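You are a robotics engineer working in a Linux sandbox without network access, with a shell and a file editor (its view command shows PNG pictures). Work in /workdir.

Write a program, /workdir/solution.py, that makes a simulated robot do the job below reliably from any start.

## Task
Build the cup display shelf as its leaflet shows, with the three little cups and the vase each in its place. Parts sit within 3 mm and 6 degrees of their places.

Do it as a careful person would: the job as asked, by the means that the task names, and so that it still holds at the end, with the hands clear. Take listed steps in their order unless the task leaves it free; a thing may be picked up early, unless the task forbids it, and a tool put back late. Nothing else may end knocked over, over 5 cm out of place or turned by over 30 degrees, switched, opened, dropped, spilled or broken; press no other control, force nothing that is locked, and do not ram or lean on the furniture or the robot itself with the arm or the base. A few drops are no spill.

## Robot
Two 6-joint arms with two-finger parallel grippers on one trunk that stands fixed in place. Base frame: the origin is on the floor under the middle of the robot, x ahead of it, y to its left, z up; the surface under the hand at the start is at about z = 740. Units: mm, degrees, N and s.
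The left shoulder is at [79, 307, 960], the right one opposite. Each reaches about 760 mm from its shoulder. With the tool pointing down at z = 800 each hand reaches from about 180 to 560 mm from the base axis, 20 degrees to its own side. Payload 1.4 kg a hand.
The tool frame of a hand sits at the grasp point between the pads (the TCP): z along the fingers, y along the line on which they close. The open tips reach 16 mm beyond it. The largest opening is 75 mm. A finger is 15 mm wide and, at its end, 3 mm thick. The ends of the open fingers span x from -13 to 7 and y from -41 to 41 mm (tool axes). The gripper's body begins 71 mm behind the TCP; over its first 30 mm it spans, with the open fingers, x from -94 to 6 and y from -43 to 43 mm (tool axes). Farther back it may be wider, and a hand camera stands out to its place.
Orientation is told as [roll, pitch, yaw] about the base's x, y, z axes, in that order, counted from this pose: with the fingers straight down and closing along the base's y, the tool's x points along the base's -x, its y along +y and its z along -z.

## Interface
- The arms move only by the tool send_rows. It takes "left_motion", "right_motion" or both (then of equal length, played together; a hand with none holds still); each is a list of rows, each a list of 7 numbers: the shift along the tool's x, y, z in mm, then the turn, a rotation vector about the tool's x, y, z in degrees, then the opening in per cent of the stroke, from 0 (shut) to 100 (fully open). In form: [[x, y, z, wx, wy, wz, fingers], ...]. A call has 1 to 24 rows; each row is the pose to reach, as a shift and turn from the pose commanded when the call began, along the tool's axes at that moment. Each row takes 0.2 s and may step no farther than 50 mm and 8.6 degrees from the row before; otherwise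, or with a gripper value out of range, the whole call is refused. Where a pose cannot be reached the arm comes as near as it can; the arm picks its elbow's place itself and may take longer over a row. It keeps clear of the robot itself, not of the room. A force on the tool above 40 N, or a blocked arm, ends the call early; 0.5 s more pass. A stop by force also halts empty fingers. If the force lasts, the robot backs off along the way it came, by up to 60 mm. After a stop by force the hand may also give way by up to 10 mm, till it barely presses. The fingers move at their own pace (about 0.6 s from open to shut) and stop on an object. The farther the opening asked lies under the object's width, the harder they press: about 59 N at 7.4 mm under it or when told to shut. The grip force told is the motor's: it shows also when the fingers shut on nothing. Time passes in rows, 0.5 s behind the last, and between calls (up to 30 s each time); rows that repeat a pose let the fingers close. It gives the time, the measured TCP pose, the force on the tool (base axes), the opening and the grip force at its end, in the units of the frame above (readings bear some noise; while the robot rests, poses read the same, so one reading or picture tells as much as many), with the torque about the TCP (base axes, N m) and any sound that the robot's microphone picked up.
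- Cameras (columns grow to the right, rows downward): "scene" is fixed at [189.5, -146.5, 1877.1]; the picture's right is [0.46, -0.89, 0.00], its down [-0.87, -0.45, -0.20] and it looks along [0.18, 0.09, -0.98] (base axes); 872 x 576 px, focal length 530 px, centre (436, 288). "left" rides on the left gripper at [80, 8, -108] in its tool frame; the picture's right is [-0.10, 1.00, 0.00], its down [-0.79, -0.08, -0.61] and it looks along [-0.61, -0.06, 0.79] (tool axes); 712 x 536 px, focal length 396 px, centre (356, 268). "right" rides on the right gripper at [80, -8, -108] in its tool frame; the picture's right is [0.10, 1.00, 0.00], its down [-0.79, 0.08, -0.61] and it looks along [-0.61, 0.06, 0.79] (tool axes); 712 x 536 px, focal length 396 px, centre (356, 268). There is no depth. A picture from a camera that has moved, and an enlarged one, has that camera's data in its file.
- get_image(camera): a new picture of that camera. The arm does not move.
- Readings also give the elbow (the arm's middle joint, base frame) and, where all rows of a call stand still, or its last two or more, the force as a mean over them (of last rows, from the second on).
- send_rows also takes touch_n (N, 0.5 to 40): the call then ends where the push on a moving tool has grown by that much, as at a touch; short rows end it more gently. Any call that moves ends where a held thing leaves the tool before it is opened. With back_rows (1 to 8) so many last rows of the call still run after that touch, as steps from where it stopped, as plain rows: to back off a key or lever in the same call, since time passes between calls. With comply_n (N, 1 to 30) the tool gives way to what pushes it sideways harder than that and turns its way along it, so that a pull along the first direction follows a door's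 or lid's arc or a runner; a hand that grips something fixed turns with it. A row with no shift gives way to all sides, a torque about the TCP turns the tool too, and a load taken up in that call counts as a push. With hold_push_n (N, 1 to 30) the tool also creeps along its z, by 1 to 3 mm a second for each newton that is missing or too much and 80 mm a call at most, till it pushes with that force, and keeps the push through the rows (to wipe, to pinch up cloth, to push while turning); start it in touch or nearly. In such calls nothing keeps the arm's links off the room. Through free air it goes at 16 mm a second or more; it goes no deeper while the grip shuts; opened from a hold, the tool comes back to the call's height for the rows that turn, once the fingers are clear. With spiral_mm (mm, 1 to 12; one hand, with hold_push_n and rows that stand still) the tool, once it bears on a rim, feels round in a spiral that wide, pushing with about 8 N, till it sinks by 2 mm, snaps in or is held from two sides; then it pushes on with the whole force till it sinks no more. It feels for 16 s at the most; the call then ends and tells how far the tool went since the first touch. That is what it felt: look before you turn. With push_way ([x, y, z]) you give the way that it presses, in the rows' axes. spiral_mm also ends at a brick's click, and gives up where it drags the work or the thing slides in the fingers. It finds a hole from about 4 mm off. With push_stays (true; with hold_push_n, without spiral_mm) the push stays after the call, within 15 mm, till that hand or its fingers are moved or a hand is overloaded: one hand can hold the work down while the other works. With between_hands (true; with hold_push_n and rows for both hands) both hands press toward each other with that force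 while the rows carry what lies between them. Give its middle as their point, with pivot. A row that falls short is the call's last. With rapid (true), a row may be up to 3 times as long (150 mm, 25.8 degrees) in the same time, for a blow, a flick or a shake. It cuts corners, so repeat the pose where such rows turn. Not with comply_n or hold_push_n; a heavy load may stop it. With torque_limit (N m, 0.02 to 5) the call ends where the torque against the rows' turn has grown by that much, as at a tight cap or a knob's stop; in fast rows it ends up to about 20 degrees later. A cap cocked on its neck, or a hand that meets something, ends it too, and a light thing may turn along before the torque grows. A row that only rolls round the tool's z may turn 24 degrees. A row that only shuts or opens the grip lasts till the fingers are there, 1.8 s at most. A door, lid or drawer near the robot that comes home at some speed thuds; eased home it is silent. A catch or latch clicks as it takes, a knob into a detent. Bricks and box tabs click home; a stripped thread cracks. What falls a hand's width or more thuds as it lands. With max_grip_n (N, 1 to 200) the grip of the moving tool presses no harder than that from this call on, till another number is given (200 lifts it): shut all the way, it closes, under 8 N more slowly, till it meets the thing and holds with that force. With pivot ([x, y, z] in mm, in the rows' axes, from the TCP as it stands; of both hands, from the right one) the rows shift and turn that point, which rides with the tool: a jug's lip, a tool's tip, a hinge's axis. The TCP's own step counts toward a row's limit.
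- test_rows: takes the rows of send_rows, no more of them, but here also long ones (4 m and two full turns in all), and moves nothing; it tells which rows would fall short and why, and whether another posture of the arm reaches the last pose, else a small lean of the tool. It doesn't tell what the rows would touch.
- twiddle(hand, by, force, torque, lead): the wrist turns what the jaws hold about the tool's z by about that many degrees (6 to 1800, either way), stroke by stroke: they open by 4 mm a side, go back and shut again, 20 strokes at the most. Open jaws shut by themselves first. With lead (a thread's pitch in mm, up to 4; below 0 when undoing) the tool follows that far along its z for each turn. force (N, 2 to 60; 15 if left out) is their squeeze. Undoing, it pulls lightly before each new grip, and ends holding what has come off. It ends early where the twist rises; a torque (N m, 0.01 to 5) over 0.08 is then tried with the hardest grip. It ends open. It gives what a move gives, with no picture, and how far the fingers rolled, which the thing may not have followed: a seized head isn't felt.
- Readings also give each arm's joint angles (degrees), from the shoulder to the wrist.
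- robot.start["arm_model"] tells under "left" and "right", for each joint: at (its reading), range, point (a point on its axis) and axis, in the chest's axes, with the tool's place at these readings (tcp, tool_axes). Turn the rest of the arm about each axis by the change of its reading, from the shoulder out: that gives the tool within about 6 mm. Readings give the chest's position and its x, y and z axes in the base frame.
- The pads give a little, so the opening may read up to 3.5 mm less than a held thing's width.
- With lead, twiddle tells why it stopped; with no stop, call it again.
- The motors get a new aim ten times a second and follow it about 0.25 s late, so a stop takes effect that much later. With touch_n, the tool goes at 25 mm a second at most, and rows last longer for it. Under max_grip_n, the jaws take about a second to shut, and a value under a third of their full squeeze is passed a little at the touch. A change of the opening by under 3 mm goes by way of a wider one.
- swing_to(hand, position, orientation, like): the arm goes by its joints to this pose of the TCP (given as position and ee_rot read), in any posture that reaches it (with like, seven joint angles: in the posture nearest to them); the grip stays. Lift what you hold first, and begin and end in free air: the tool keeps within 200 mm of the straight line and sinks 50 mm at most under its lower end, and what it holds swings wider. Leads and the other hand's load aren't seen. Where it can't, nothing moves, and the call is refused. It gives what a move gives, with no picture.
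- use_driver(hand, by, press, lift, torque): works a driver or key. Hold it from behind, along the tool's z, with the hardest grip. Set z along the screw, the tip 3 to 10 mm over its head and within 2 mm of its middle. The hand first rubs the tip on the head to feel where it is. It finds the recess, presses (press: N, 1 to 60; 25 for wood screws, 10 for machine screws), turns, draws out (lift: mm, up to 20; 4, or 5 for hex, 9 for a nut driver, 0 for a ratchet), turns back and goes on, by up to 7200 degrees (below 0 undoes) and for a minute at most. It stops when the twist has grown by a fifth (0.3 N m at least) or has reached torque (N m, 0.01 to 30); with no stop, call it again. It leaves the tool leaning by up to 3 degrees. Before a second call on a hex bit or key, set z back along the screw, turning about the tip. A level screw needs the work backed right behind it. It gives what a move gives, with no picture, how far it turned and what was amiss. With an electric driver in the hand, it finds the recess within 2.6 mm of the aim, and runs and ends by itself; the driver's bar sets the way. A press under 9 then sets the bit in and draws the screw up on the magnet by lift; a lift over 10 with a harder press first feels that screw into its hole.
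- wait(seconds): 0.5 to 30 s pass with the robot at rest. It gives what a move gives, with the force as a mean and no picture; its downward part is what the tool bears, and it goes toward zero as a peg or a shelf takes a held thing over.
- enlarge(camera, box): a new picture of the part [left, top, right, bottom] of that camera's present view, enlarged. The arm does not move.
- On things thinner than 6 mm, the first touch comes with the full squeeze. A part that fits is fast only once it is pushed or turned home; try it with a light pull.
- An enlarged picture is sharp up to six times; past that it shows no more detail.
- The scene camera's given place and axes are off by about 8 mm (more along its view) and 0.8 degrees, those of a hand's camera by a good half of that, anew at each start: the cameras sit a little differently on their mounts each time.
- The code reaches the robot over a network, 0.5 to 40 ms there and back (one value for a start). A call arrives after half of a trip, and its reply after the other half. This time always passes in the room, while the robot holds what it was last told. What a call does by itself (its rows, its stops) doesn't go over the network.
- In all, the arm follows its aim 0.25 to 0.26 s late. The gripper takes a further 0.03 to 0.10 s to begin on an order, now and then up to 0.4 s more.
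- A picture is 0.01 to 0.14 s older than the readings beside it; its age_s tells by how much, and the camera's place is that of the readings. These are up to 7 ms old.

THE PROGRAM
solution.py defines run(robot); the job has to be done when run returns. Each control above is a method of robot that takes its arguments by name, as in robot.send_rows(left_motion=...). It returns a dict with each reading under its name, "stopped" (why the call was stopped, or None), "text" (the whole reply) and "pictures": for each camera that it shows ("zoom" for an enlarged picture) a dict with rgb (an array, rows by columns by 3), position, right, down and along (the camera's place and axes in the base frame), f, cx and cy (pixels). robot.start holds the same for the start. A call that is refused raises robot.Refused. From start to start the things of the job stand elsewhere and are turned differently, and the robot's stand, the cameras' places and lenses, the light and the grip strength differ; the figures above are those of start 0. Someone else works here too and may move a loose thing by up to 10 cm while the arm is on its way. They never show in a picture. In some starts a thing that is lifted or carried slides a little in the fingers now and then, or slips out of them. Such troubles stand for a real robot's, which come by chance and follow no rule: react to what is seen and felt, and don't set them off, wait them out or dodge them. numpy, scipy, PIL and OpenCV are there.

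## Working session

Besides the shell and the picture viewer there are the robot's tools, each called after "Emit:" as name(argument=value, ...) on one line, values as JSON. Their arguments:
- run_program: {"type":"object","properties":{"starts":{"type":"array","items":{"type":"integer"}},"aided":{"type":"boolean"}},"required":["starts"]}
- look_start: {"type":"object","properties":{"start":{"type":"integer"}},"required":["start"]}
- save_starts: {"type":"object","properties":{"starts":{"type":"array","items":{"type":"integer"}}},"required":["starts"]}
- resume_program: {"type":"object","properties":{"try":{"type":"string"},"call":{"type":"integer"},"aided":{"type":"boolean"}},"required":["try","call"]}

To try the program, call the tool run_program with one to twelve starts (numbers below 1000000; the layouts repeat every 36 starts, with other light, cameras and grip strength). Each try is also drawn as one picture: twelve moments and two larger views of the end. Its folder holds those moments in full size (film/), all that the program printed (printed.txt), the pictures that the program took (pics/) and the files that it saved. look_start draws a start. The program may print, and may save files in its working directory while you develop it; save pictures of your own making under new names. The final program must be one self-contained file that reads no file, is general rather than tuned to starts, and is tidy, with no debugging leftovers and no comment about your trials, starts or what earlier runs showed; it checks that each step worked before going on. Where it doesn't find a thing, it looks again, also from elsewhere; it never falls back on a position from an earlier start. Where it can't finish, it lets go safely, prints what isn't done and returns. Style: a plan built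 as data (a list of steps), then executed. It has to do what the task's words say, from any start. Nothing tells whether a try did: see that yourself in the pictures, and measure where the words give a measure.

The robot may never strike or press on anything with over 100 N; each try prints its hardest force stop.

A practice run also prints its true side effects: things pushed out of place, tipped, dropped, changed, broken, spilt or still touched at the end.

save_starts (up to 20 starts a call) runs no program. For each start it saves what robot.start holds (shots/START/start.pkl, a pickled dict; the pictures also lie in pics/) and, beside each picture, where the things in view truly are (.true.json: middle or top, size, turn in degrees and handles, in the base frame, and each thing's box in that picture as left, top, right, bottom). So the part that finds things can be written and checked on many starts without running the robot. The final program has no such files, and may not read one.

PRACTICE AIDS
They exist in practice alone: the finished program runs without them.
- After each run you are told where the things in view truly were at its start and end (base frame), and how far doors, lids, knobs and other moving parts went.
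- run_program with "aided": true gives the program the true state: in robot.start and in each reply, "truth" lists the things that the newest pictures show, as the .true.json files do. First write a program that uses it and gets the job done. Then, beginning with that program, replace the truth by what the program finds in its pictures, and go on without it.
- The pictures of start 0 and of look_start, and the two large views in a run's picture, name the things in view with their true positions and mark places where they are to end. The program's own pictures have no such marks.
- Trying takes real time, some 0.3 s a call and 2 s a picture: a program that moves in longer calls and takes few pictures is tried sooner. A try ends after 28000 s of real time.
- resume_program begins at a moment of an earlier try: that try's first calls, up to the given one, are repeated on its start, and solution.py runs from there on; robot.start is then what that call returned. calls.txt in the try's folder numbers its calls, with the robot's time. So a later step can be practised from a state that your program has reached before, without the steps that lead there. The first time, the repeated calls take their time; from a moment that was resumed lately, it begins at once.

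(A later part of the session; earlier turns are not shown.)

```bash
cd /workdir && wc -l src/* && cat src/a_*.py src/b_*.py
```

```text
  149 src/a_geom.py
  283 src/b_shapes.py
  238 src/c_vision.py
   73 src/d_belief.py
  448 src/e_world.py
  289 src/f_plan.py
   99 src/g_arm.py
  328 src/h_job.py
 1907 total
"""Builds the cup display shelf of the leaflet with a two-armed robot.

Every part is known by its shape.  A Kalman filter holds the poses of the parts together with the
errors of the arms and cameras, and is fed by fitting the parts' edges to pictures.  The leaflet is
a list of steps; for each part a grasp and a free path are planned, the part is carried to its
place and eased home, and the result is looked at before the next part is fetched.

Units: mm and degrees.  Poses are 4 x 4 matrices in the robot's base frame.
"""
import contextlib
import copy
import itertools

import cv2
import numpy as np
from scipy.sparse.csgraph import shortest_path
from scipy.spatial import ConvexHull
from scipy.spatial.transform import Rotation

cv2.setNumThreads(1)

TABLE = 740.0
DEG = np.pi / 180
X, Y, Z = 0, 1, 2


# ---------------------------------------------------------------- poses

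def shift(x, y, z):
    T = np.tile(np.eye(4), np.broadcast(x, y, z).shape + (1, 1))
    T[..., 0, 3], T[..., 1, 3], T[..., 2, 3] = x, y, z
    return T


def turn(axis, angle):
    c, s = np.cos(np.multiply(angle, DEG)), np.sin(np.multiply(angle, DEG))
    T = np.tile(np.eye(4), c.shape + (1, 1))
    i, j = (axis + 1) % 3, (axis + 2) % 3
    T[..., i, i], T[..., i, j], T[..., j, i], T[..., j, j] = c, -s, s, c
    return T


def inv(T):
    out = np.zeros_like(T)
    out[..., :3, :3] = np.swapaxes(T[..., :3, :3], -1, -2)
    out[..., :3, 3:] = -out[..., :3, :3] @ T[..., :3, 3:]
    out[..., 3, 3] = 1
    return out


def motion(v):
    """The pose change of a shift and a rotation vector."""
    T = shift(*v[:3])
    T[:3, :3] = Rotation.from_rotvec(np.array(v[3:], float) * DEG).as_matrix()
    return T


def between(A, B):
    """The shift and rotation vector that lead from pose A to pose B, in A's axes."""
    D = inv(A) @ B
    return np.concatenate([D[..., :3, 3], Rotation.from_matrix(D[..., :3, :3]).as_rotvec() / DEG], -1)


def adjoint(T):
    """Turns a small motion told in the frame T into the same motion told in T's parent frame."""
    A = np.zeros((6, 6))
    A[:3, :3] = A[3:, 3:] = T[:3, :3]
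    A[:3, 3:] = np.cross(T[:3, 3], T[:3, :3].T).T * DEG
    return A


def moved(T, points):
    return points @ np.swapaxes(T[..., :3, :3], -1, -2) + T[..., None, :3, 3]


def length(v):
    return np.sqrt((v * v).sum(-1))


def unit(v):
    return v / np.maximum(length(v), 1e-9)[..., None]


def grid(*axes):
    return np.array(list(itertools.product(*axes)), float)


def thinned(points, spacing):
    return points[np.unique(np.floor(points / spacing), axis=0, return_index=True)[1]]


def ring(radius, z, count):
    a = np.arange(count) * 2 * np.pi / count
    return np.c_[radius * np.cos(a), radius * np.sin(a), np.full(count, z)]


# ---------------------------------------------------------------- the arms' kinematics

SIDES = {'left': 1, 'right': -1}
DOWN = np.diag([-1.0, 1, -1, 1])
LINKS = [shift(0, 0, 0), shift(20, 0, 0), shift(0, 0, 264), shift(245, 0, 60), shift(0, 0, -74), shift(0, 0, 0)]
AXES = [Z, Y, Y, Y, X, Z]
FLANGE = shift(-44, 0, -166.3) @ DOWN
LOWEST = np.array([-120, -88, -88, -178, -88, -118.0])
HIGHEST = np.array([120, 118, 85, -2, 88, 118.0])


def frames(side, q):
    """The frames of the six joints and of the tool at the joint angles q."""
    T, out = shift(60, 300 * side, 960), []
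    for j in range(6):
        T = T @ LINKS[j] @ turn(AXES[j], q[..., j])
        out.append(T)
    return out + [T @ FLANGE]


def tool_pose(side, q):
    return frames(side, q)[-1]


def joint_angles(side, T):
    """The joint angles for tool poses; NaN where the arm is too short."""
    wrist = (T @ inv(FLANGE))[..., :3, 3] - [60, 300 * side, 960]
    swing = np.arctan2(wrist[..., 1], wrist[..., 0]) / DEG
    R = turn(Z, -swing) @ T @ DOWN
    pitch = np.arctan2(R[..., 0, 2], R[..., 2, 2])
    pitch = np.where(pitch > 2.0, pitch - 2 * np.pi, pitch)
    lean = -np.arcsin(np.clip(R[..., 1, 2], -1, 1))
    roll = np.arctan2(R[..., 1, 0], R[..., 1, 1])
    r = length(wrist[..., :2]) - 20 + 74 * np.sin(pitch)
    z = wrist[..., 2] + 74 * np.cos(pitch)
    span, upper, fore = np.hypot(r, z), 264, np.hypot(245, 60)
    with np.errstate(invalid='ignore'):
        shoulder = np.arctan2(r, z) - np.arccos((upper ** 2 + span ** 2 - fore ** 2) / (2 * upper * span))
        elbow = np.arccos((span ** 2 - upper ** 2 - fore ** 2) / (2 * upper * fore)) - np.arctan2(245, 60)
    return np.stack([swing * DEG, shoulder, elbow, pitch - shoulder - elbow, lean, roll], -1) / DEG


def jacobian(side, q):
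    """The tool's motion, in its own axes, for one degree of each joint."""
    *joints, tool = frames(side, q)
    return np.array([adjoint(inv(tool) @ F)[:, 3 + axis] for F, axis in zip(joints, AXES)]).T


def room_to_limits(q):
    """How many degrees the joint nearest to its limit has left; negative if out of reach."""
    room = np.minimum(q - LOWEST, HIGHEST - q)
    room[..., 2] = np.minimum(room[..., 2], q[..., 2] + 66)
    return np.nan_to_num(room.min(-1), nan=-99)


# ---------------------------------------------------------------- shapes

class Solid:
    """The convex hull of some points."""

    def __init__(self, points):
        hull = ConvexHull(points)
        self.corners = np.asarray(points, float)[hull.vertices]
        self.planes = np.unique(hull.equations.round(5), axis=0)
        self.centre = (self.corners.min(0) + self.corners.max(0)) / 2
        self.half = self.corners.max(0) - self.centre
        self.radius = length(self.corners - self.centre).max()
        self.struts = np.unique(np.sort(np.concatenate([hull.simplices[:, :2], hull.simplices[:, 1:],
                                                        hull.simplices[:, ::2]])), axis=0)
        self.struts = hull.points[self.struts]

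    def box_distance(self, points):
        beyond = np.abs(points - self.centre) - self.half
        return length(beyond.clip(0)) + beyond.max(-1).clip(max=0)

    def distance(self, points):
        """How far the points lie outside, at least; negative inside."""
        return np.maximum((points @ self.planes[:, :3].T + self.planes[:, 3]).max(-1), self.box_distance(points))

    def wire(self, spacing):
        """Points along the edges."""
        points = np.concatenate([np.linspace(a, b, int(length(b - a) / spacing) + 2) for a, b in self.struts])
        return np.r_[self.corners, thinned(points, spacing)]

    def blocks(self, eye, points, grow):
        """Whether the solid, grown by so much, lies between the eye and each point."""
        start = self.planes[:, :3] @ eye + self.planes[:, 3] - grow
        slope = (points - eye) @ self.planes[:, :3].T
        t = -start / np.where(slope == 0, 1e-9, slope)
        return np.where(slope < 0, t, 0).max(1) < np.where(slope >= 0, t, 1).min(1).clip(max=1)


def box(xs, ys, zs):
    return Solid(grid(xs, ys, zs))


def loop(points):
    return np.stack([points, np.roll(points, -1, 0)], 1)


def rectangle(x, half_x, half_y, z):
    return loop(np.array([(x - half_x, -half_y, z), (x + half_x, -half_y, z),
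                          (x + half_x, half_y, z), (x - half_x, half_y, z)], float))


HALF_TURN = turn(Z, 180)
SLOT = (6.4, 13.4)
TENON = 11.0
PLATE_GRIPS = [(0, X, 12), (0, Y, 56), (6, Y, 56), (-6, Y, 56)]


class Shape:
    """A part's form.  Its origin lies in the middle of the face that it rests on when in place.

    solids: convex pieces; edges: straight edges that show in pictures; skin: points on its surface;
    twins: the turns that leave it looking the same; grips: (point, closing axis, width);
    usual: the share of its edges that a picture shows at least; wobble: how far its height and its
    two tilts may be off when it stands on the table; feet: the points that have to meet its support.
    """
    profile, squeeze, tenon, usual, wobble = None, 55.0, 0.0, 0.7, (0.1, 0.1, 0.1)
    feet = grid([0], (-13, 13), [-TENON])

    def finish(self, colour, solids, edges, twins, grips):
        self.colour, self.solids, self.twins, self.grips = colour, solids, np.array(twins), grips
        self.edges = np.concatenate(edges) if edges else np.zeros((0, 2, 3))
        self.corners = np.concatenate([s.corners for s in solids])
        low, high = self.corners.min(0), self.corners.max(0)
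        self.centre, self.size, self.top = (low + high) / 2, high - low, high[2]
        self.radius = length(self.corners - self.centre).max()
        points = grid(*[np.linspace(a, b, int((b - a) / 3) + 2) for a, b in zip(low + 0.2, high - 0.2)])
        points = points[np.abs(self.distance(points) + 0.5) < 0.6]
        self.hull = Solid(self.corners)
        self.skin = np.r_[thinned(points, 9), self.hull.corners]
        self.core = self.centre + 0.75 * (self.skin - self.centre)

    def distance(self, points):
        return np.min([s.distance(points) for s in self.solids], 0)

    def swivel(self, pose):
        """The turn on the table that moves its outline by a few millimetres; 0 if no turn shows."""
        return 0 if self.profile is not None and abs(pose[2, 2]) > 0.9 else 250 / self.radius

    def on_table(self, T):
        """The part so turned, resting on the table above the origin."""
        middle = moved(T, self.centre[None])[0]
        return shift(-middle[0], -middle[1], TABLE - moved(T, self.corners)[:, 2].min()) @ T

    def rests(self, fallen):
        """The ways in which it may rest on the table: as laid out, or also after a fall."""
        return [self.on_table(T) for T in [np.eye(4)] + (self.falls if fallen else [])]


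class Slab(Shape):
    """A board with slots along its middle line."""
    wobble, falls = (0.03, 0.02, 0.01), []

    def __init__(self, colour, size, slots, foot=0.0, bevel=0.0):
        x, y, h = size[0] / 2, size[1] / 2, size[2]
        self.slots = slots
        bounds = [-x] + [s + d for s in slots for d in (-SLOT[0], SLOT[0])] + [x]
        solids = [box((-x, x), (side * SLOT[1], side * y), (0, h)) for side in (-1, 1)]
        solids += [box(ends, (-y, y), (0, h)) for ends in zip(bounds[::2], bounds[1::2])]
        top, bottom = rectangle(0, x - bevel, y - bevel, h), rectangle(0, x - bevel, y - bevel, foot)
        edges = [top, bottom, np.stack([top[:, 0], bottom[:, 0]], 1)]
        edges += [rectangle(s, *SLOT, z) for s in slots for z in ([h] if foot else [h, 0])]
        self.finish(colour, solids, edges, [np.eye(4)], [])


class Board(Slab):
    """A shelf board: gripped across its width, or lengthwise with a finger in a slot."""
    usual = 0.8

    def __init__(self, colour, long, slots):
        super().__init__(colour, (long, 56, 12), slots)
        over = shift(0, 0, 12) @ turn(X, 180)
        self.twins = np.array([np.eye(4), HALF_TURN, over, over @ HALF_TURN])
        self.feet = grid((-0.4 * long, 0.4 * long), [0], [0])
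        self.grips = [((x, 0, 12), Y, 56) for x in (0, -20, 20, -40, 40, -60, 60)]
        starts = [-long / 2] + [s + SLOT[0] for s in slots]
        ends = [s - SLOT[0] for s in slots] + [long / 2]
        self.grips += [(((a + b) / 2, 0, 12), X, b - a) for a in starts for b in ends if 5 < b - a < 69]


def tenon_shape(root, tip):
    """The solid and the edges of a tenon that reaches from one height to another."""
    base, rim = rectangle(0, 6, 13, root), rectangle(0, 6, 13, tip - 1.4 * np.sign(tip - root))
    end = rectangle(0, 4.5, 11.5, tip)
    solid = Solid(np.r_[base[:, 0], rim[:, 0], end[:, 0]])
    return solid, [rim, end, np.stack([base[:, 0], rim[:, 0]], 1), base[::2]]


def plate_edges(outline):
    """The edges of a plate 12 mm thick with this open outline of (y, z) points."""
    front, back = [np.c_[np.full(len(outline), x), outline] for x in (-5.8, 5.8)]
    return [loop(front)[:-1], loop(back)[:-1], np.stack([front, back], 1)[1:-1]]


class Upright(Shape):
    tenon, falls = TENON, [turn(Y, 90), turn(X, 90)]

    def __init__(self, high):
        self.high = high
        solids, edges = [box((-6, 6), (-28, 28), (0, high))], []
        for root, tip in ((0, -TENON), (high, high + TENON)):
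            solid, lines = tenon_shape(root, tip)
            solids, edges = solids + [solid], edges + lines
        for s in (-1, 1):
            edges += plate_edges([(13 * s, 0.1), (27.85 * s, 0.1), (27.85 * s, high - 0.1), (13 * s, high - 0.1)])
        over = shift(0, 0, high) @ turn(X, 180)
        heights = sorted({10, 25, high / 2, high - 25, high - 10})
        grips = [((x, 0, z), axis, width) for z in heights for x, axis, width in PLATE_GRIPS]
        self.finish('brown', solids, edges, [np.eye(4), HALF_TURN, over, over @ HALF_TURN], grips)


class Crest(Shape):
    tenon, usual, wobble, falls = TENON, 0.72, (0.5, 0.5, 5), [turn(Y, 90)]

    def __init__(self):
        half = [(13, 0.5), (27.9, 0.5), (27.9, 11.7), (20, 21.7)]
        outline = half + [(0, 30)] + [(-y, z) for y, z in half[::-1]]
        solid, edges = tenon_shape(0, -TENON)
        body = Solid([(x, y, z) for x in (-6, 6) for y, z in outline])
        grips = [((x, 0, 15 if axis == X else 8), axis, width) for x, axis, width in PLATE_GRIPS]
        self.finish('brown', [body, solid], edges + plate_edges(outline), [np.eye(4), HALF_TURN], grips)


class Vessel(Shape):
    """A turned cup or vase; pieces are runs of (radius, height), each of them convex."""
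    squeeze, feet = 20.0, np.zeros((1, 3))

    def __init__(self, colour, usual, pieces, rims, grips, falls):
        self.usual, self.falls = usual, [turn(Y, angle) for angle in falls]
        self.profile = np.concatenate([loop(np.array(p, float))[:-1] for p in pieces])
        self.rims = rims
        solids = [Solid(np.concatenate([ring(r, z, 16) for r, z in p])) for p in pieces]
        self.finish(colour, solids, [], turn(Z, np.arange(0, 360, 15)), [((0, 0, z), Y, w) for z, w in grips])

    def outline(self, eye):
        """The rims and the outline as seen from the eye, as short straight edges."""
        edges = [loop(ring(r, z, 28)) for r, z in self.rims]
        away, bearing = np.hypot(eye[0], eye[1]) + 1e-6, np.arctan2(eye[1], eye[0])
        (r0, z0), (r1, z1) = self.profile[:, 0].T, self.profile[:, 1].T
        graze = (r0 + (r1 - r0) / (z1 - z0) * (eye[2] - z0)) / away
        spread = np.arccos(graze.clip(-1, 1))
        for side in (-1, 1):
            a = bearing + side * spread
            for i in range(len(a)):
                if abs(graze[i]) < 1:
                    edges.append([[(r * np.cos(a[i]), r * np.sin(a[i]), z) for r, z in self.profile[i]]])
                start = a[i - 1] if i else bearing
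                arc = np.linspace(start, a[i], int(abs(a[i] - start) / 0.25) + 2)
                edges.append(loop(np.c_[r0[i] * np.cos(arc), r0[i] * np.sin(arc), z0[i] + 0 * arc])[:-1])
        return np.concatenate(edges)


PLINTH = Slab('brown', (280, 88, 22), (-115, 20, 115), foot=3.0, bevel=0.3)
SHORT, TALL, CREST = Upright(55), Upright(122), Crest()
FOUR_SLOT = Board('yellow', 165, (-67.5, -42.5, 42.5, 67.5))
THREE_SLOT = Board('yellow', 150, (-60, 0, 60))
TOP_BOARD = Board('red', 219, (-95.5, -72.5, 72.5, 95.5))
CUP = Vessel('glaze', 0.63, [[(14.8, 0), (14.8, 2.8)], [(14.8, 2.8), (22.4, 12.4), (23, 32)]],
             rims=[(23, 32), (20.5, 32)], grips=[(22, 45)], falls=[88, 180])
VASE = Vessel('black', 0.54, [[(15.3, 0), (20.6, 12.9), (20.6, 39.5), (7.6, 60.7)], [(7.6, 60.7), (7.7, 76.8)],
                              [(7.7, 76.8), (11, 82)]], rims=[(11, 82)], grips=[(71, 22), (30, 41)], falls=[90])

HOLDER_SLOTS = {(x, y): None for x in (-75, -25, 25, 75) for y in (-40, 40)}
HOLDER_SLOTS.update({(-75, -40): SHORT, (-25, -40): SHORT, (25, 40): SHORT, (75, 40): SHORT,
                     (-75, 40): TALL, (-25, 40): TALL})
PLATFORM = box((-67, 167), (-437, 437), (775, 853))
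POLE = box((-50, 50), (-50, 50), (850, 1900))
HOLDER = Slab('pale', (200, 150, 16), (), bevel=0.1)
HOLDER.edges = np.concatenate([HOLDER.edges] + [rectangle(x, 7, 14, 16) + (0, y, 0) for x, y in HOLDER_SLOTS])


# ---------------------------------------------------------------- the gripper, in the tool's frame

def finger_piece(*levels):
    """A piece of the +y finger from (z, near x, far x, inner y, outer y) levels; y counts from the pad."""
    return np.array([(x, y, z) for z, near, far, inner, outer in levels for x in (near, far) for y in (inner, outer)])


FINGER = [finger_piece((16, 2, -8, 0, 2.5), (13, 4, -11, 0, 3), (-11, 4, -31, 0.5, 7.6)),
          finger_piece((-11, 4, -31, 0.5, 7.6), (-30, 4, -49, 1.8, 15.8), (-47, 4, -70, 1.8, 23.2)),
          finger_piece((-47, 4, -74, 1.8, 23.2), (-57, 6, -98, 1.8, 23), (-66, 6.5, -98, 1.8, 23))]
FINGER_SOLIDS = {1: [Solid(p) for p in FINGER], -1: [Solid(p * (1, -1, 1)) for p in FINGER]}
FINGER_EDGES = np.array([[(4.04, 2.48, 14.69), (3.49, 7.53, -10.72)], [(3.49, 7.53, -10.72), (3.38, 23.16, -47.56)],
                         [(3.38, 23.16, -47.56), (6.5, 22.77, -62.54)], [(1.55, -0.04, 16), (-7.15, -0.12, 15.69)],
                         [(-7.15, -0.12, 15.69), (-19.73, -0.11, 1.58)], [(-19.73, -0.11, 1.58), (-47.63, 1.82, -29.3)]])
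PALM = box((-98, 7), (-50, 50), (-88, -59))
SLIDER = box((-98, 7), (-23, 23), (-70, -57))
PAD = np.array([-3.0, 0, 8])
MOUNTS = {'left': motion([79.6, 7.9, -108.5, -28.44, -31.38, 91.75]),
          'right': motion([79.3, -7.8, -108.5, -30.58, -27.72, 81.06])}


def gripper_solids(width):
    fingers = [(solid, shift(0, side * width / 2, 0)) for side in (1, -1) for solid in FINGER_SOLIDS[side]]
    return fingers + [(PALM, np.eye(4))] + [(SLIDER, shift(0, side * width / 2, 0)) for side in (1, -1)]


FINGER_WIRE = np.concatenate([s.wire(step) for s, step in zip(FINGER_SOLIDS[1] + [SLIDER], (3, 5, 8, 12))])
PALM_WIRE = PALM.wire(12)


def gripper_points(width):
    finger = FINGER_WIRE + (0, width / 2, 0)
    return np.r_[finger, finger * (1, -1, 1), PALM_WIRE]


class Fingers:
    """The outline of the fingers, which tells where a hand's camera sits."""
    profile, solids = None, []

    def __init__(self, width):
        edges = FINGER_EDGES + (0, width / 2, 0)
        self.edges = np.r_[edges, edges * (1, -1, 1)]


def balls(start, end, radius, count):
    return np.c_[np.linspace(start, end, count), np.full(count, radius)]


ARM_BALLS = {0: balls((10, 0, -40), (20, 0, 0), 55, 2),
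             1: np.r_[balls((0, 0, 50), (0, 0, 215), 42, 5), [(0, 0, 264, 55)]],
             2: np.r_[[(30, 0, 45, 56)], balls((75, 0, 60), (215, 0, 60), 38, 5)],
             3: np.array([(0, 0, 0, 46), (35, 0, -30, 36), (60, 0, -74, 44)], float),
             6: np.r_[balls((-44, 0, -105), (-44, 0, -180), 35, 4), balls((-5, 0, -122), (67, 0, -122), 9, 7),
                      [(88, 0, -119, 24), (-78, 0, -102, 26)]]}


def arm_balls(side, q):
    """Balls that cover an arm above its palm: centre and radius."""
    F = frames(side, q)
    centres = np.concatenate([moved(F[j], b[:, :3]) for j, b in ARM_BALLS.items()], -2)
    radii = np.concatenate([b[:, 3] for b in ARM_BALLS.values()])
    return np.concatenate([centres, np.broadcast_to(radii[:, None], centres.shape[:-1] + (1,))], -1)
```

```bash
cd /workdir && cat src/g_*.py src/h_*.py
```

```text
# ---------------------------------------------------------------- moving an arm

FRICTION = np.array([0.3, 1.25, 0.75, 0.6, 0.6, 0.8])
SHIVER = (1, 1, -1, 1, -1, 1)
BRISK, GENTLE = 1.8, 1.35


class Setback(Exception):
    """Something did not go as planned; the step is taken up anew from what is seen."""


class Arm:
    """Drives a hand.  Its joints stick within a degree or so of their aim.

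    On the way the aim therefore leads by that much, and for an exact place the aim shivers round it,
    less and less, till the joints lie in the middle.
    """

    def __init__(self, robot, world, hand):
        self.robot, self.world, self.hand = robot, world, hand
        self.aim, self.opening = hand.q.copy(), 75.0
        self.droop = np.array([0.08, 0.2, 0.35, -0.1, 0, -0.08])
        self.friction = FRICTION.copy()

    def send(self, path, **options):
        """Aims at these readings, one after the other."""
        side, path = self.hand.side, np.r_[[self.aim], path - self.droop]
        poses = tool_pose(side, path)
        steps = between(poses[:-1], poses[1:])
        counts = np.maximum(length(steps[:, :3]) / 45, length(steps[:, 3:]) / 7.2).astype(int) + 1
        path = np.concatenate([np.linspace(a, b, n + 1)[1:] for a, b, n in zip(path, path[1:], counts)])
        for aims in np.array_split(path, (len(path) + 23) // 24):
            rows = np.c_[between(tool_pose(side, self.aim), tool_pose(side, aims)), np.full(len(aims), self.opening / 0.75)]
            reply = self.robot.send_rows(**{self.hand.name + '_motion': rows.tolist()}, **options)
            self.world.read(reply)
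            self.aim = aims[-1]
            if reply['stopped']:
                self.anchor(reply)
                raise Setback(reply['stopped'])

    def anchor(self, reply):
        """After a stop the aim is not known, so it is set to where the arm is."""
        name = self.hand.name
        self.aim = self.hand.q.copy()
        try:
            self.world.read(self.robot.swing_to(hand=name, position=reply[name + '_position'],
                                                orientation=reply[name + '_ee_rot'], like=reply[name + '_joint angles']))
        except self.robot.Refused:
            pass

    def led(self, path):
        """The rows that make the joints follow a path of readings and stop at its end."""
        lead = (np.diff(path, axis=0) * len(path) / 0.4).clip(-self.friction, self.friction)
        return np.r_[path[1:] + lead, [path[-1] + lead[-1]] * 2]

    def travel(self, goal):
        """Goes to these readings along a path that keeps clear of everything."""
        vias = Obstacles(self.world, self.hand, self.world.standing()).route(goal)
        if vias is None:
            raise Setback('no free path')
        legs = []
        for a, b in zip([self.hand.q] + vias, vias):
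            share = np.linspace(0, 1, int(length((b - a) * JOINT_WEIGHTS) / 28) + 4)[:, None]
            legs.append(self.led(a + (b - a) * (share - 0.1 * np.sin(2 * np.pi * share))))
        self.send(np.concatenate(legs + [[goal]]))

    def readings(self, tools):
        q = self.hand.readings(tools)
        if room_to_limits(np.atleast_2d(q)).min() < 0.5:
            raise Setback('out of reach')
        return q

    def slide(self, tool):
        """Goes straight to a pose of the tool."""
        start = self.hand.pose()
        way = between(start, tool)
        shares = np.linspace(0, 1, int(max(length(way[:3]) / 5, length(way[3:]) / 2)) + 3)
        path = self.readings(np.array([start @ motion(way * share) for share in shares]))
        self.send(np.r_[self.led(path), path[-1:]])

    def shiver(self, tool, strength=GENTLE, free=True):
        """Eases over a short way to a pose of the tool; in free air it also learns how far the joints droop."""
        start, goal = self.hand.q, self.readings(tool)
        k = np.arange(22)[:, None]
        swing = np.where(k // 2 % 2, 1, -1) * (strength + (0.9 - strength) * k / 21) * self.friction * SHIVER
        self.send(np.r_[start + (goal - start) * ((k + 1) / 13).clip(max=1) + swing, [goal]])
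        if free:
            self.droop += 0.6 * (self.hand.q - goal).clip(-0.5, 0.5)

    def ease(self, tool):
        if length(between(self.hand.pose(), tool)[:3]) > 12:
            self.slide(tool @ shift(*3 * unit((inv(tool) @ self.hand.pose())[:3, 3])))
        self.shiver(tool)

    def jaws(self, opening, **options):
        self.opening = opening
        self.send(np.array([self.aim + self.droop] * 2), **options)


# ---------------------------------------------------------------- the job

class Step:
    """Puts a part on one that is in place, so far along it, or a board on two uprights."""

    def __init__(self, name, shape, on, at=0.0, glaze=None):
        self.name, self.shape, self.on, self.at, self.glaze = name, shape, on, at, glaze

    def goal(self, placed):
        under = [placed[name] for name in self.on]
        if len(under) == 1:
            pose = under[0].pose @ shift(self.at, 0, under[0].shape.top)
        else:
            level = placed['plinth'].pose
            a, b = [(inv(level) @ p.pose @ (0, 0, p.shape.high, 1))[:3] for p in under]
            pose = level @ shift(*(a + b) / 2) @ turn(Z, np.arctan2(b[1] - a[1], b[0] - a[0]) / DEG)
        return Spot(pose, placed['plinth'], 0 if self.shape.profile is not None else TENON)


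PLAN = [
    Step('low left upright', SHORT, on=['plinth'], at=-115),
    Step('low middle upright', SHORT, on=['plinth'], at=20),
    Step('tall right upright', TALL, on=['plinth'], at=115),
    Step('green cup', CUP, on=['plinth'], at=-47.5, glaze='green'),
    Step('vase', VASE, on=['plinth'], at=67.5),
    Step('four-slot board', FOUR_SLOT, on=['low left upright', 'low middle upright']),
    Step('blue cup', CUP, on=['four-slot board'], glaze='blue'),
    Step('tall left upright', TALL, on=['four-slot board'], at=-42.5),
    Step('second middle upright', SHORT, on=['four-slot board'], at=42.5),
    Step('three-slot board', THREE_SLOT, on=['second middle upright', 'tall right upright']),
    Step('top upright', SHORT, on=['three-slot board']),
    Step('top board', TOP_BOARD, on=['tall left upright', 'top upright']),
    Step('white cup', CUP, on=['top board'], glaze='white'),
    Step('left crest', CREST, on=['top board'], at=-95.5),
    Step('right crest', CREST, on=['top board'], at=95.5),
]

SURVEY = [(330, 400), (560, 380), (560, 90), (330, 90)]
PARKED = np.array([60.0, -10, 10, -15, 0, 0])
FEELING = [(0, 0), (0, 0), (1.3, 0), (-1.3, 0), (0, 1.3), (0, -1.3)]
TRIES = 9


class Imagined:
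    """A part where it will be."""

    def __init__(self, shape, pose):
        self.shape, self.pose = shape, pose


class Builder:
    def __init__(self, robot):
        self.robot, self.world = robot, World(robot.start)
        self.arms = {hand: Arm(robot, self.world, hand) for hand in self.world.hands}
        self.placed = {'plinth': self.world.plinth}

    # ------------------------------------------------------------ looking

    def look(self, hand=None):
        world, name = self.world, hand.name if hand else 'scene'
        view = View(world, self.robot.get_image(camera=name)['pictures'][name], hand)
        if hand and hand.width > 70 and not world.kit_area:
            world.find_camera(view)
        world.study(view)
        world.detect_missing(view)
        world.map_table(view)
        return view

    def look_at(self, target, distance, used, hands=None):
        """Looks at a point with a free hand, from a place that differs from the ones used."""
        hands = hands or [hand for hand in self.world.hands if not hand.part]
        (_, q), hand = min(((viewpoint(self.world, hand, target, distance, used), hand) for hand in hands),
                           key=lambda choice: choice[0][0] + 2 * self.parked(choice[1]))
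        if q is not None:
            used.append((hand.pose(q) @ hand.mount.value)[:3, 3])
            with contextlib.suppress(Setback):
                self.go(hand, q, 75)
                self.look(hand)

    def survey(self):
        world, used = self.world, []
        for hand in world.hands:
            self.park(hand)
        self.look()
        for hand in world.hands:
            for x, y in SURVEY:
                self.look_at((x, y * hand.side, TABLE), 420, used, [hand])
        if any(part.found for part in world.parts):
            world.find_walls()
        self.search(world.parts)

    def search(self, parts, near=None):
        """Looks round a place and then over the whole table, till these parts are found."""
        used = []
        targets = [((*near[:2], TABLE), far) for far in (330, 260, 400)] if near is not None else []
        targets += [((x, y, TABLE), far) for far in (300, 380) for y in (-450, -270, -90, 90, 270, 450) for x in (320, 540)]
        for target, far in targets:
            if not all(part.found for part in parts):
                self.look_at(target, far, used)

    def sighted(self, part):
        """Whether a part shows where it is believed to be, if need be from other sides."""
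        used = []
        for far in (230, 280, 200):
            if part.found and not part.shown():
                self.look_at(part.middle, far, used)
        return part.shown()

    # ------------------------------------------------------------ moving

    def parked(self, hand):
        return np.abs(hand.q - PARKED * (hand.side, 1, 1, 1, 1, 1)).max() < 5

    def park(self, hand):
        if not self.parked(hand):
            self.arms[hand].travel(PARKED * (hand.side, 1, 1, 1, 1, 1))

    def go(self, hand, q, opening=None):
        """Takes a hand through free air, once the other has made way."""
        for other in self.world.hands:
            if other is not hand:
                self.park(other)
        if opening:
            self.arms[hand].opening = opening
        self.arms[hand].travel(q)

    def pick(self, part, hand, grasp):
        world, arm, planned = self.world, self.arms[hand], part.pose

        def tool(back):
            return part.pose @ grasp.pose @ shift(0, 0, -back)

        self.go(hand, arm.readings(tool(grasp.depth + HOVER)), grasp.opening)
        arm.shiver(tool(grasp.depth + HOVER), BRISK)
        for back in (grasp.depth, 0):
            self.look(hand)
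            if not part.shown():
                arm.slide(hand.pose() @ shift(0, 0, -HOVER * (back == 0)))
                if not self.sighted(part):
                    world.lose(part)
                raise Setback('it does not show where it was')
            change = between(planned, part.pose)
            if length(change[:3]) > 12 or length(change[3:]) > 8:
                arm.slide(hand.pose() @ shift(0, 0, -HOVER * (back == 0)))
                raise Setback('it lies elsewhere')
            arm.ease(tool(back))
        for _ in range(2):
            if length(between(tool(0), hand.pose())[:3]) > 1.6:
                arm.shiver(tool(0), free=False)
        arm.jaws(0, max_grip_n=part.shape.squeeze)
        if not -4.5 < hand.width - grasp.width < 2.5:
            width = hand.width
            self.back_off(hand, grasp)
            world.shake(part.support or part, 4, 4)
            raise Setback(f'the fingers shut at {width:.0f} mm')
        world.take(hand, part, grasp)
        start = hand.pose()
        if part.shape.tenon:
            arm.shiver(shift(0, 0, 8) @ start, free=False)
        arm.slide(shift(0, 0, LIFT) @ start)
        self.inspect(hand)

    def back_off(self, hand, grasp):
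        """Opens the fingers and draws them off a part."""
        arm, start = self.arms[hand], hand.pose()
        arm.jaws(grasp.opening, max_grip_n=200)
        arm.shiver(start @ shift(0, 0, -8), free=False)
        arm.slide(start @ shift(0, 0, -grasp.depth - HOVER))

    def inspect(self, hand):
        """Sees how the part lies in the fingers, in which it may have slid."""
        part = hand.part
        if hand.width < 0.5 * hand.grasp.width:
            self.world.lose(part)
            raise Setback('it has slipped out')
        hand.grip.loosen([0.25, 0.05, 0.25, 0.1, 0.5, 0.1])
        view = self.look(hand)
        for slide in (1, 3):
            if not part.shown():
                hand.grip.loosen(np.array([2.5, 0.3, 2.5, 0.6, 5, 0.6]) * slide)
                self.world.follow(view, part, part.shape.usual - 0.1)

    def put(self, part, spot, goal):
        """Sets the held part down at a spot; goal() tells that spot's pose as it is known at the time."""
        world, hand = self.world, part.hand
        arm, twin = self.arms[hand], np.eye(4) if spot.twin is None else spot.twin

        def tool(up, aside=(0, 0)):
            return shift(0, 0, up) @ goal() @ shift(*aside, 0) @ twin @ inv(hand.carried())

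        def miss(up=0.0):
            """How far the part's feet lie off to the side at most, and how far too high on average."""
            off = moved(part.pose @ inv(twin), part.shape.feet) - moved(goal(), part.shape.feet)
            return length(off[:, :2]).max(), off[:, 2].mean() - up

        self.go(hand, arm.readings(tool(LIFT)))
        arm.shiver(tool(LIFT), BRISK)
        self.inspect(hand)
        above = spot.entry + 3.5
        for aside in FEELING:
            for _ in range(4):
                arm.ease(tool(above))
                self.inspect(hand)
                side, high = miss(above)
                if side < 1.0 and abs(high) < 2 or not spot.support and side < 4:
                    break
            if not spot.entry:
                break
            arm.shiver(tool(spot.entry - 5.5, aside), free=False)
            world.shake(spot.support, 0.4, 0.2)
            if miss()[1] < spot.entry - 2.5:
                break
        else:
            arm.slide(tool(LIFT))
            raise Setback('it does not go in')
        for depth in (2, 4, 7):
            arm.shiver(tool(-depth), free=False)
            if spot.support:
                world.shake(spot.support, 0.4, 0.2)
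            self.inspect(hand)
            if 1.0 - depth < miss()[1] < 1.2:
                break
        if miss()[1] > 3:
            arm.shiver(shift(0, 0, 10) @ hand.pose(), free=False)
            arm.slide(tool(LIFT))
            raise Setback('it does not go home')
        if spot.entry:
            world.leave(part, spot.support, goal(), SEATED)
        else:
            turned = part.shape.profile is not None and goal()[2, 2] > 0.9
            level = shift(*(part.pose @ inv(twin) - goal())[:2, 3], 0) @ goal()
            world.leave(part, spot.support, level, [1, 1, 0.1, 0.1, 0.1, 0] if turned else [1, 1, 0.5, 0.7, 0.7, 1.5])
        self.back_off(hand, hand.grasp)
        self.look(hand)

    # ------------------------------------------------------------ the steps

    def candidates(self, step):
        if step.glaze:
            return [self.world.cup(step.glaze)]
        parts = [p for p in self.world.parts if p.shape is step.shape and not p.built]
        return [p for p in parts if p.hand] or parts

    def transfer(self, part, leg, goal=None):
        """Carries out one leg of a plan."""
        hand, grasp, _, spot = leg
        local = inv(spot.support.pose) @ spot.pose if spot.support else spot.pose
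        if not part.hand:
            self.pick(part, hand, grasp)
        self.put(part, spot, goal or (lambda: spot.support.pose @ local if spot.support else local))

    def think_ahead(self):
        """Plays the steps through in the mind, and fetches now whatever the growing shelf would shut in."""
        world = self.world
        placed, later = dict(self.placed), world.standing()
        for step in PLAN:
            goal = step.goal(placed)
            parts = [p for p in self.candidates(step) if p in later]
            if parts:
                plans = {p: plan_transfer(world, p, goal, [t for t in later if t is not p]) for p in parts}
                part = min(parts, key=lambda p: cost_of(plans[p]))
                later.remove(part)
                for _ in range(4):
                    early = cost_of(plans[part]) > EASY and plan_transfer(world, part, goal, world.standing(part), later)
                    if cost_of(early) >= cost_of(plans[part]) - 1:
                        break
                    try:
                        self.transfer(part, early[1][0])
                    except Setback as setback:
                        self.recover(step, setback)
                    plans[part] = plan_transfer(world, part, goal, later)
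            placed[step.name] = Imagined(step.shape, goal.pose)
            later.append(placed[step.name])

    def in_place(self, step, part):
        off = between(step.goal(self.placed).pose, part.pose)
        return length(off[:3]) < 2 and length(off[3:5]) < 4 and (abs(off[5]) < 4 or step.shape.profile is not None)

    def recover(self, step, setback):
        print(f'{step.name}: {setback}')
        for hand in self.world.hands:
            if hand.part and hand.width < 0.5 * hand.grasp.width:
                self.world.lose(hand.part)
        for part in self.world.parts:
            if not part.found and part.support is None:
                self.search([part], part.middle)

    def do(self, step):
        """Carries out a step; tells whether its part is seen in its place."""
        world = self.world
        for _ in range(TRIES):
            try:
                goal = step.goal(self.placed)
                plans = {p: plan_transfer(world, p, goal, world.standing(p)) for p in self.candidates(step) if p.found}
                part = min(plans, key=lambda p: cost_of(plans[p]), default=None)
                if not part or not plans[part]:
                    raise Setback('no way to grip it' if part else 'it is not to be seen')
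                for leg in plans[part][1]:
                    final = leg[3].twin is not None
                    self.transfer(part, leg, (lambda: step.goal(self.placed).pose) if final else None)
                    if not self.sighted(part):
                        world.lose(part)
                        raise Setback('it has not stayed where it was put')
                    if final and self.in_place(step, part):
                        part.built, self.placed[step.name] = True, part
                        return True
            except Setback as setback:
                self.recover(step, setback)
        return False

    def finish(self):
        for hand in self.world.hands:
            with contextlib.suppress(Setback):
                self.park(hand)


def run(robot):
    builder = Builder(robot)
    builder.survey()
    builder.think_ahead()
    for step in PLAN:
        if not builder.do(step):
            break
    builder.finish()
    missing = [step.name for step in PLAN if step.name not in builder.placed]
    print('Not done: ' + ', '.join(missing) if missing else 'The shelf is built.')
```

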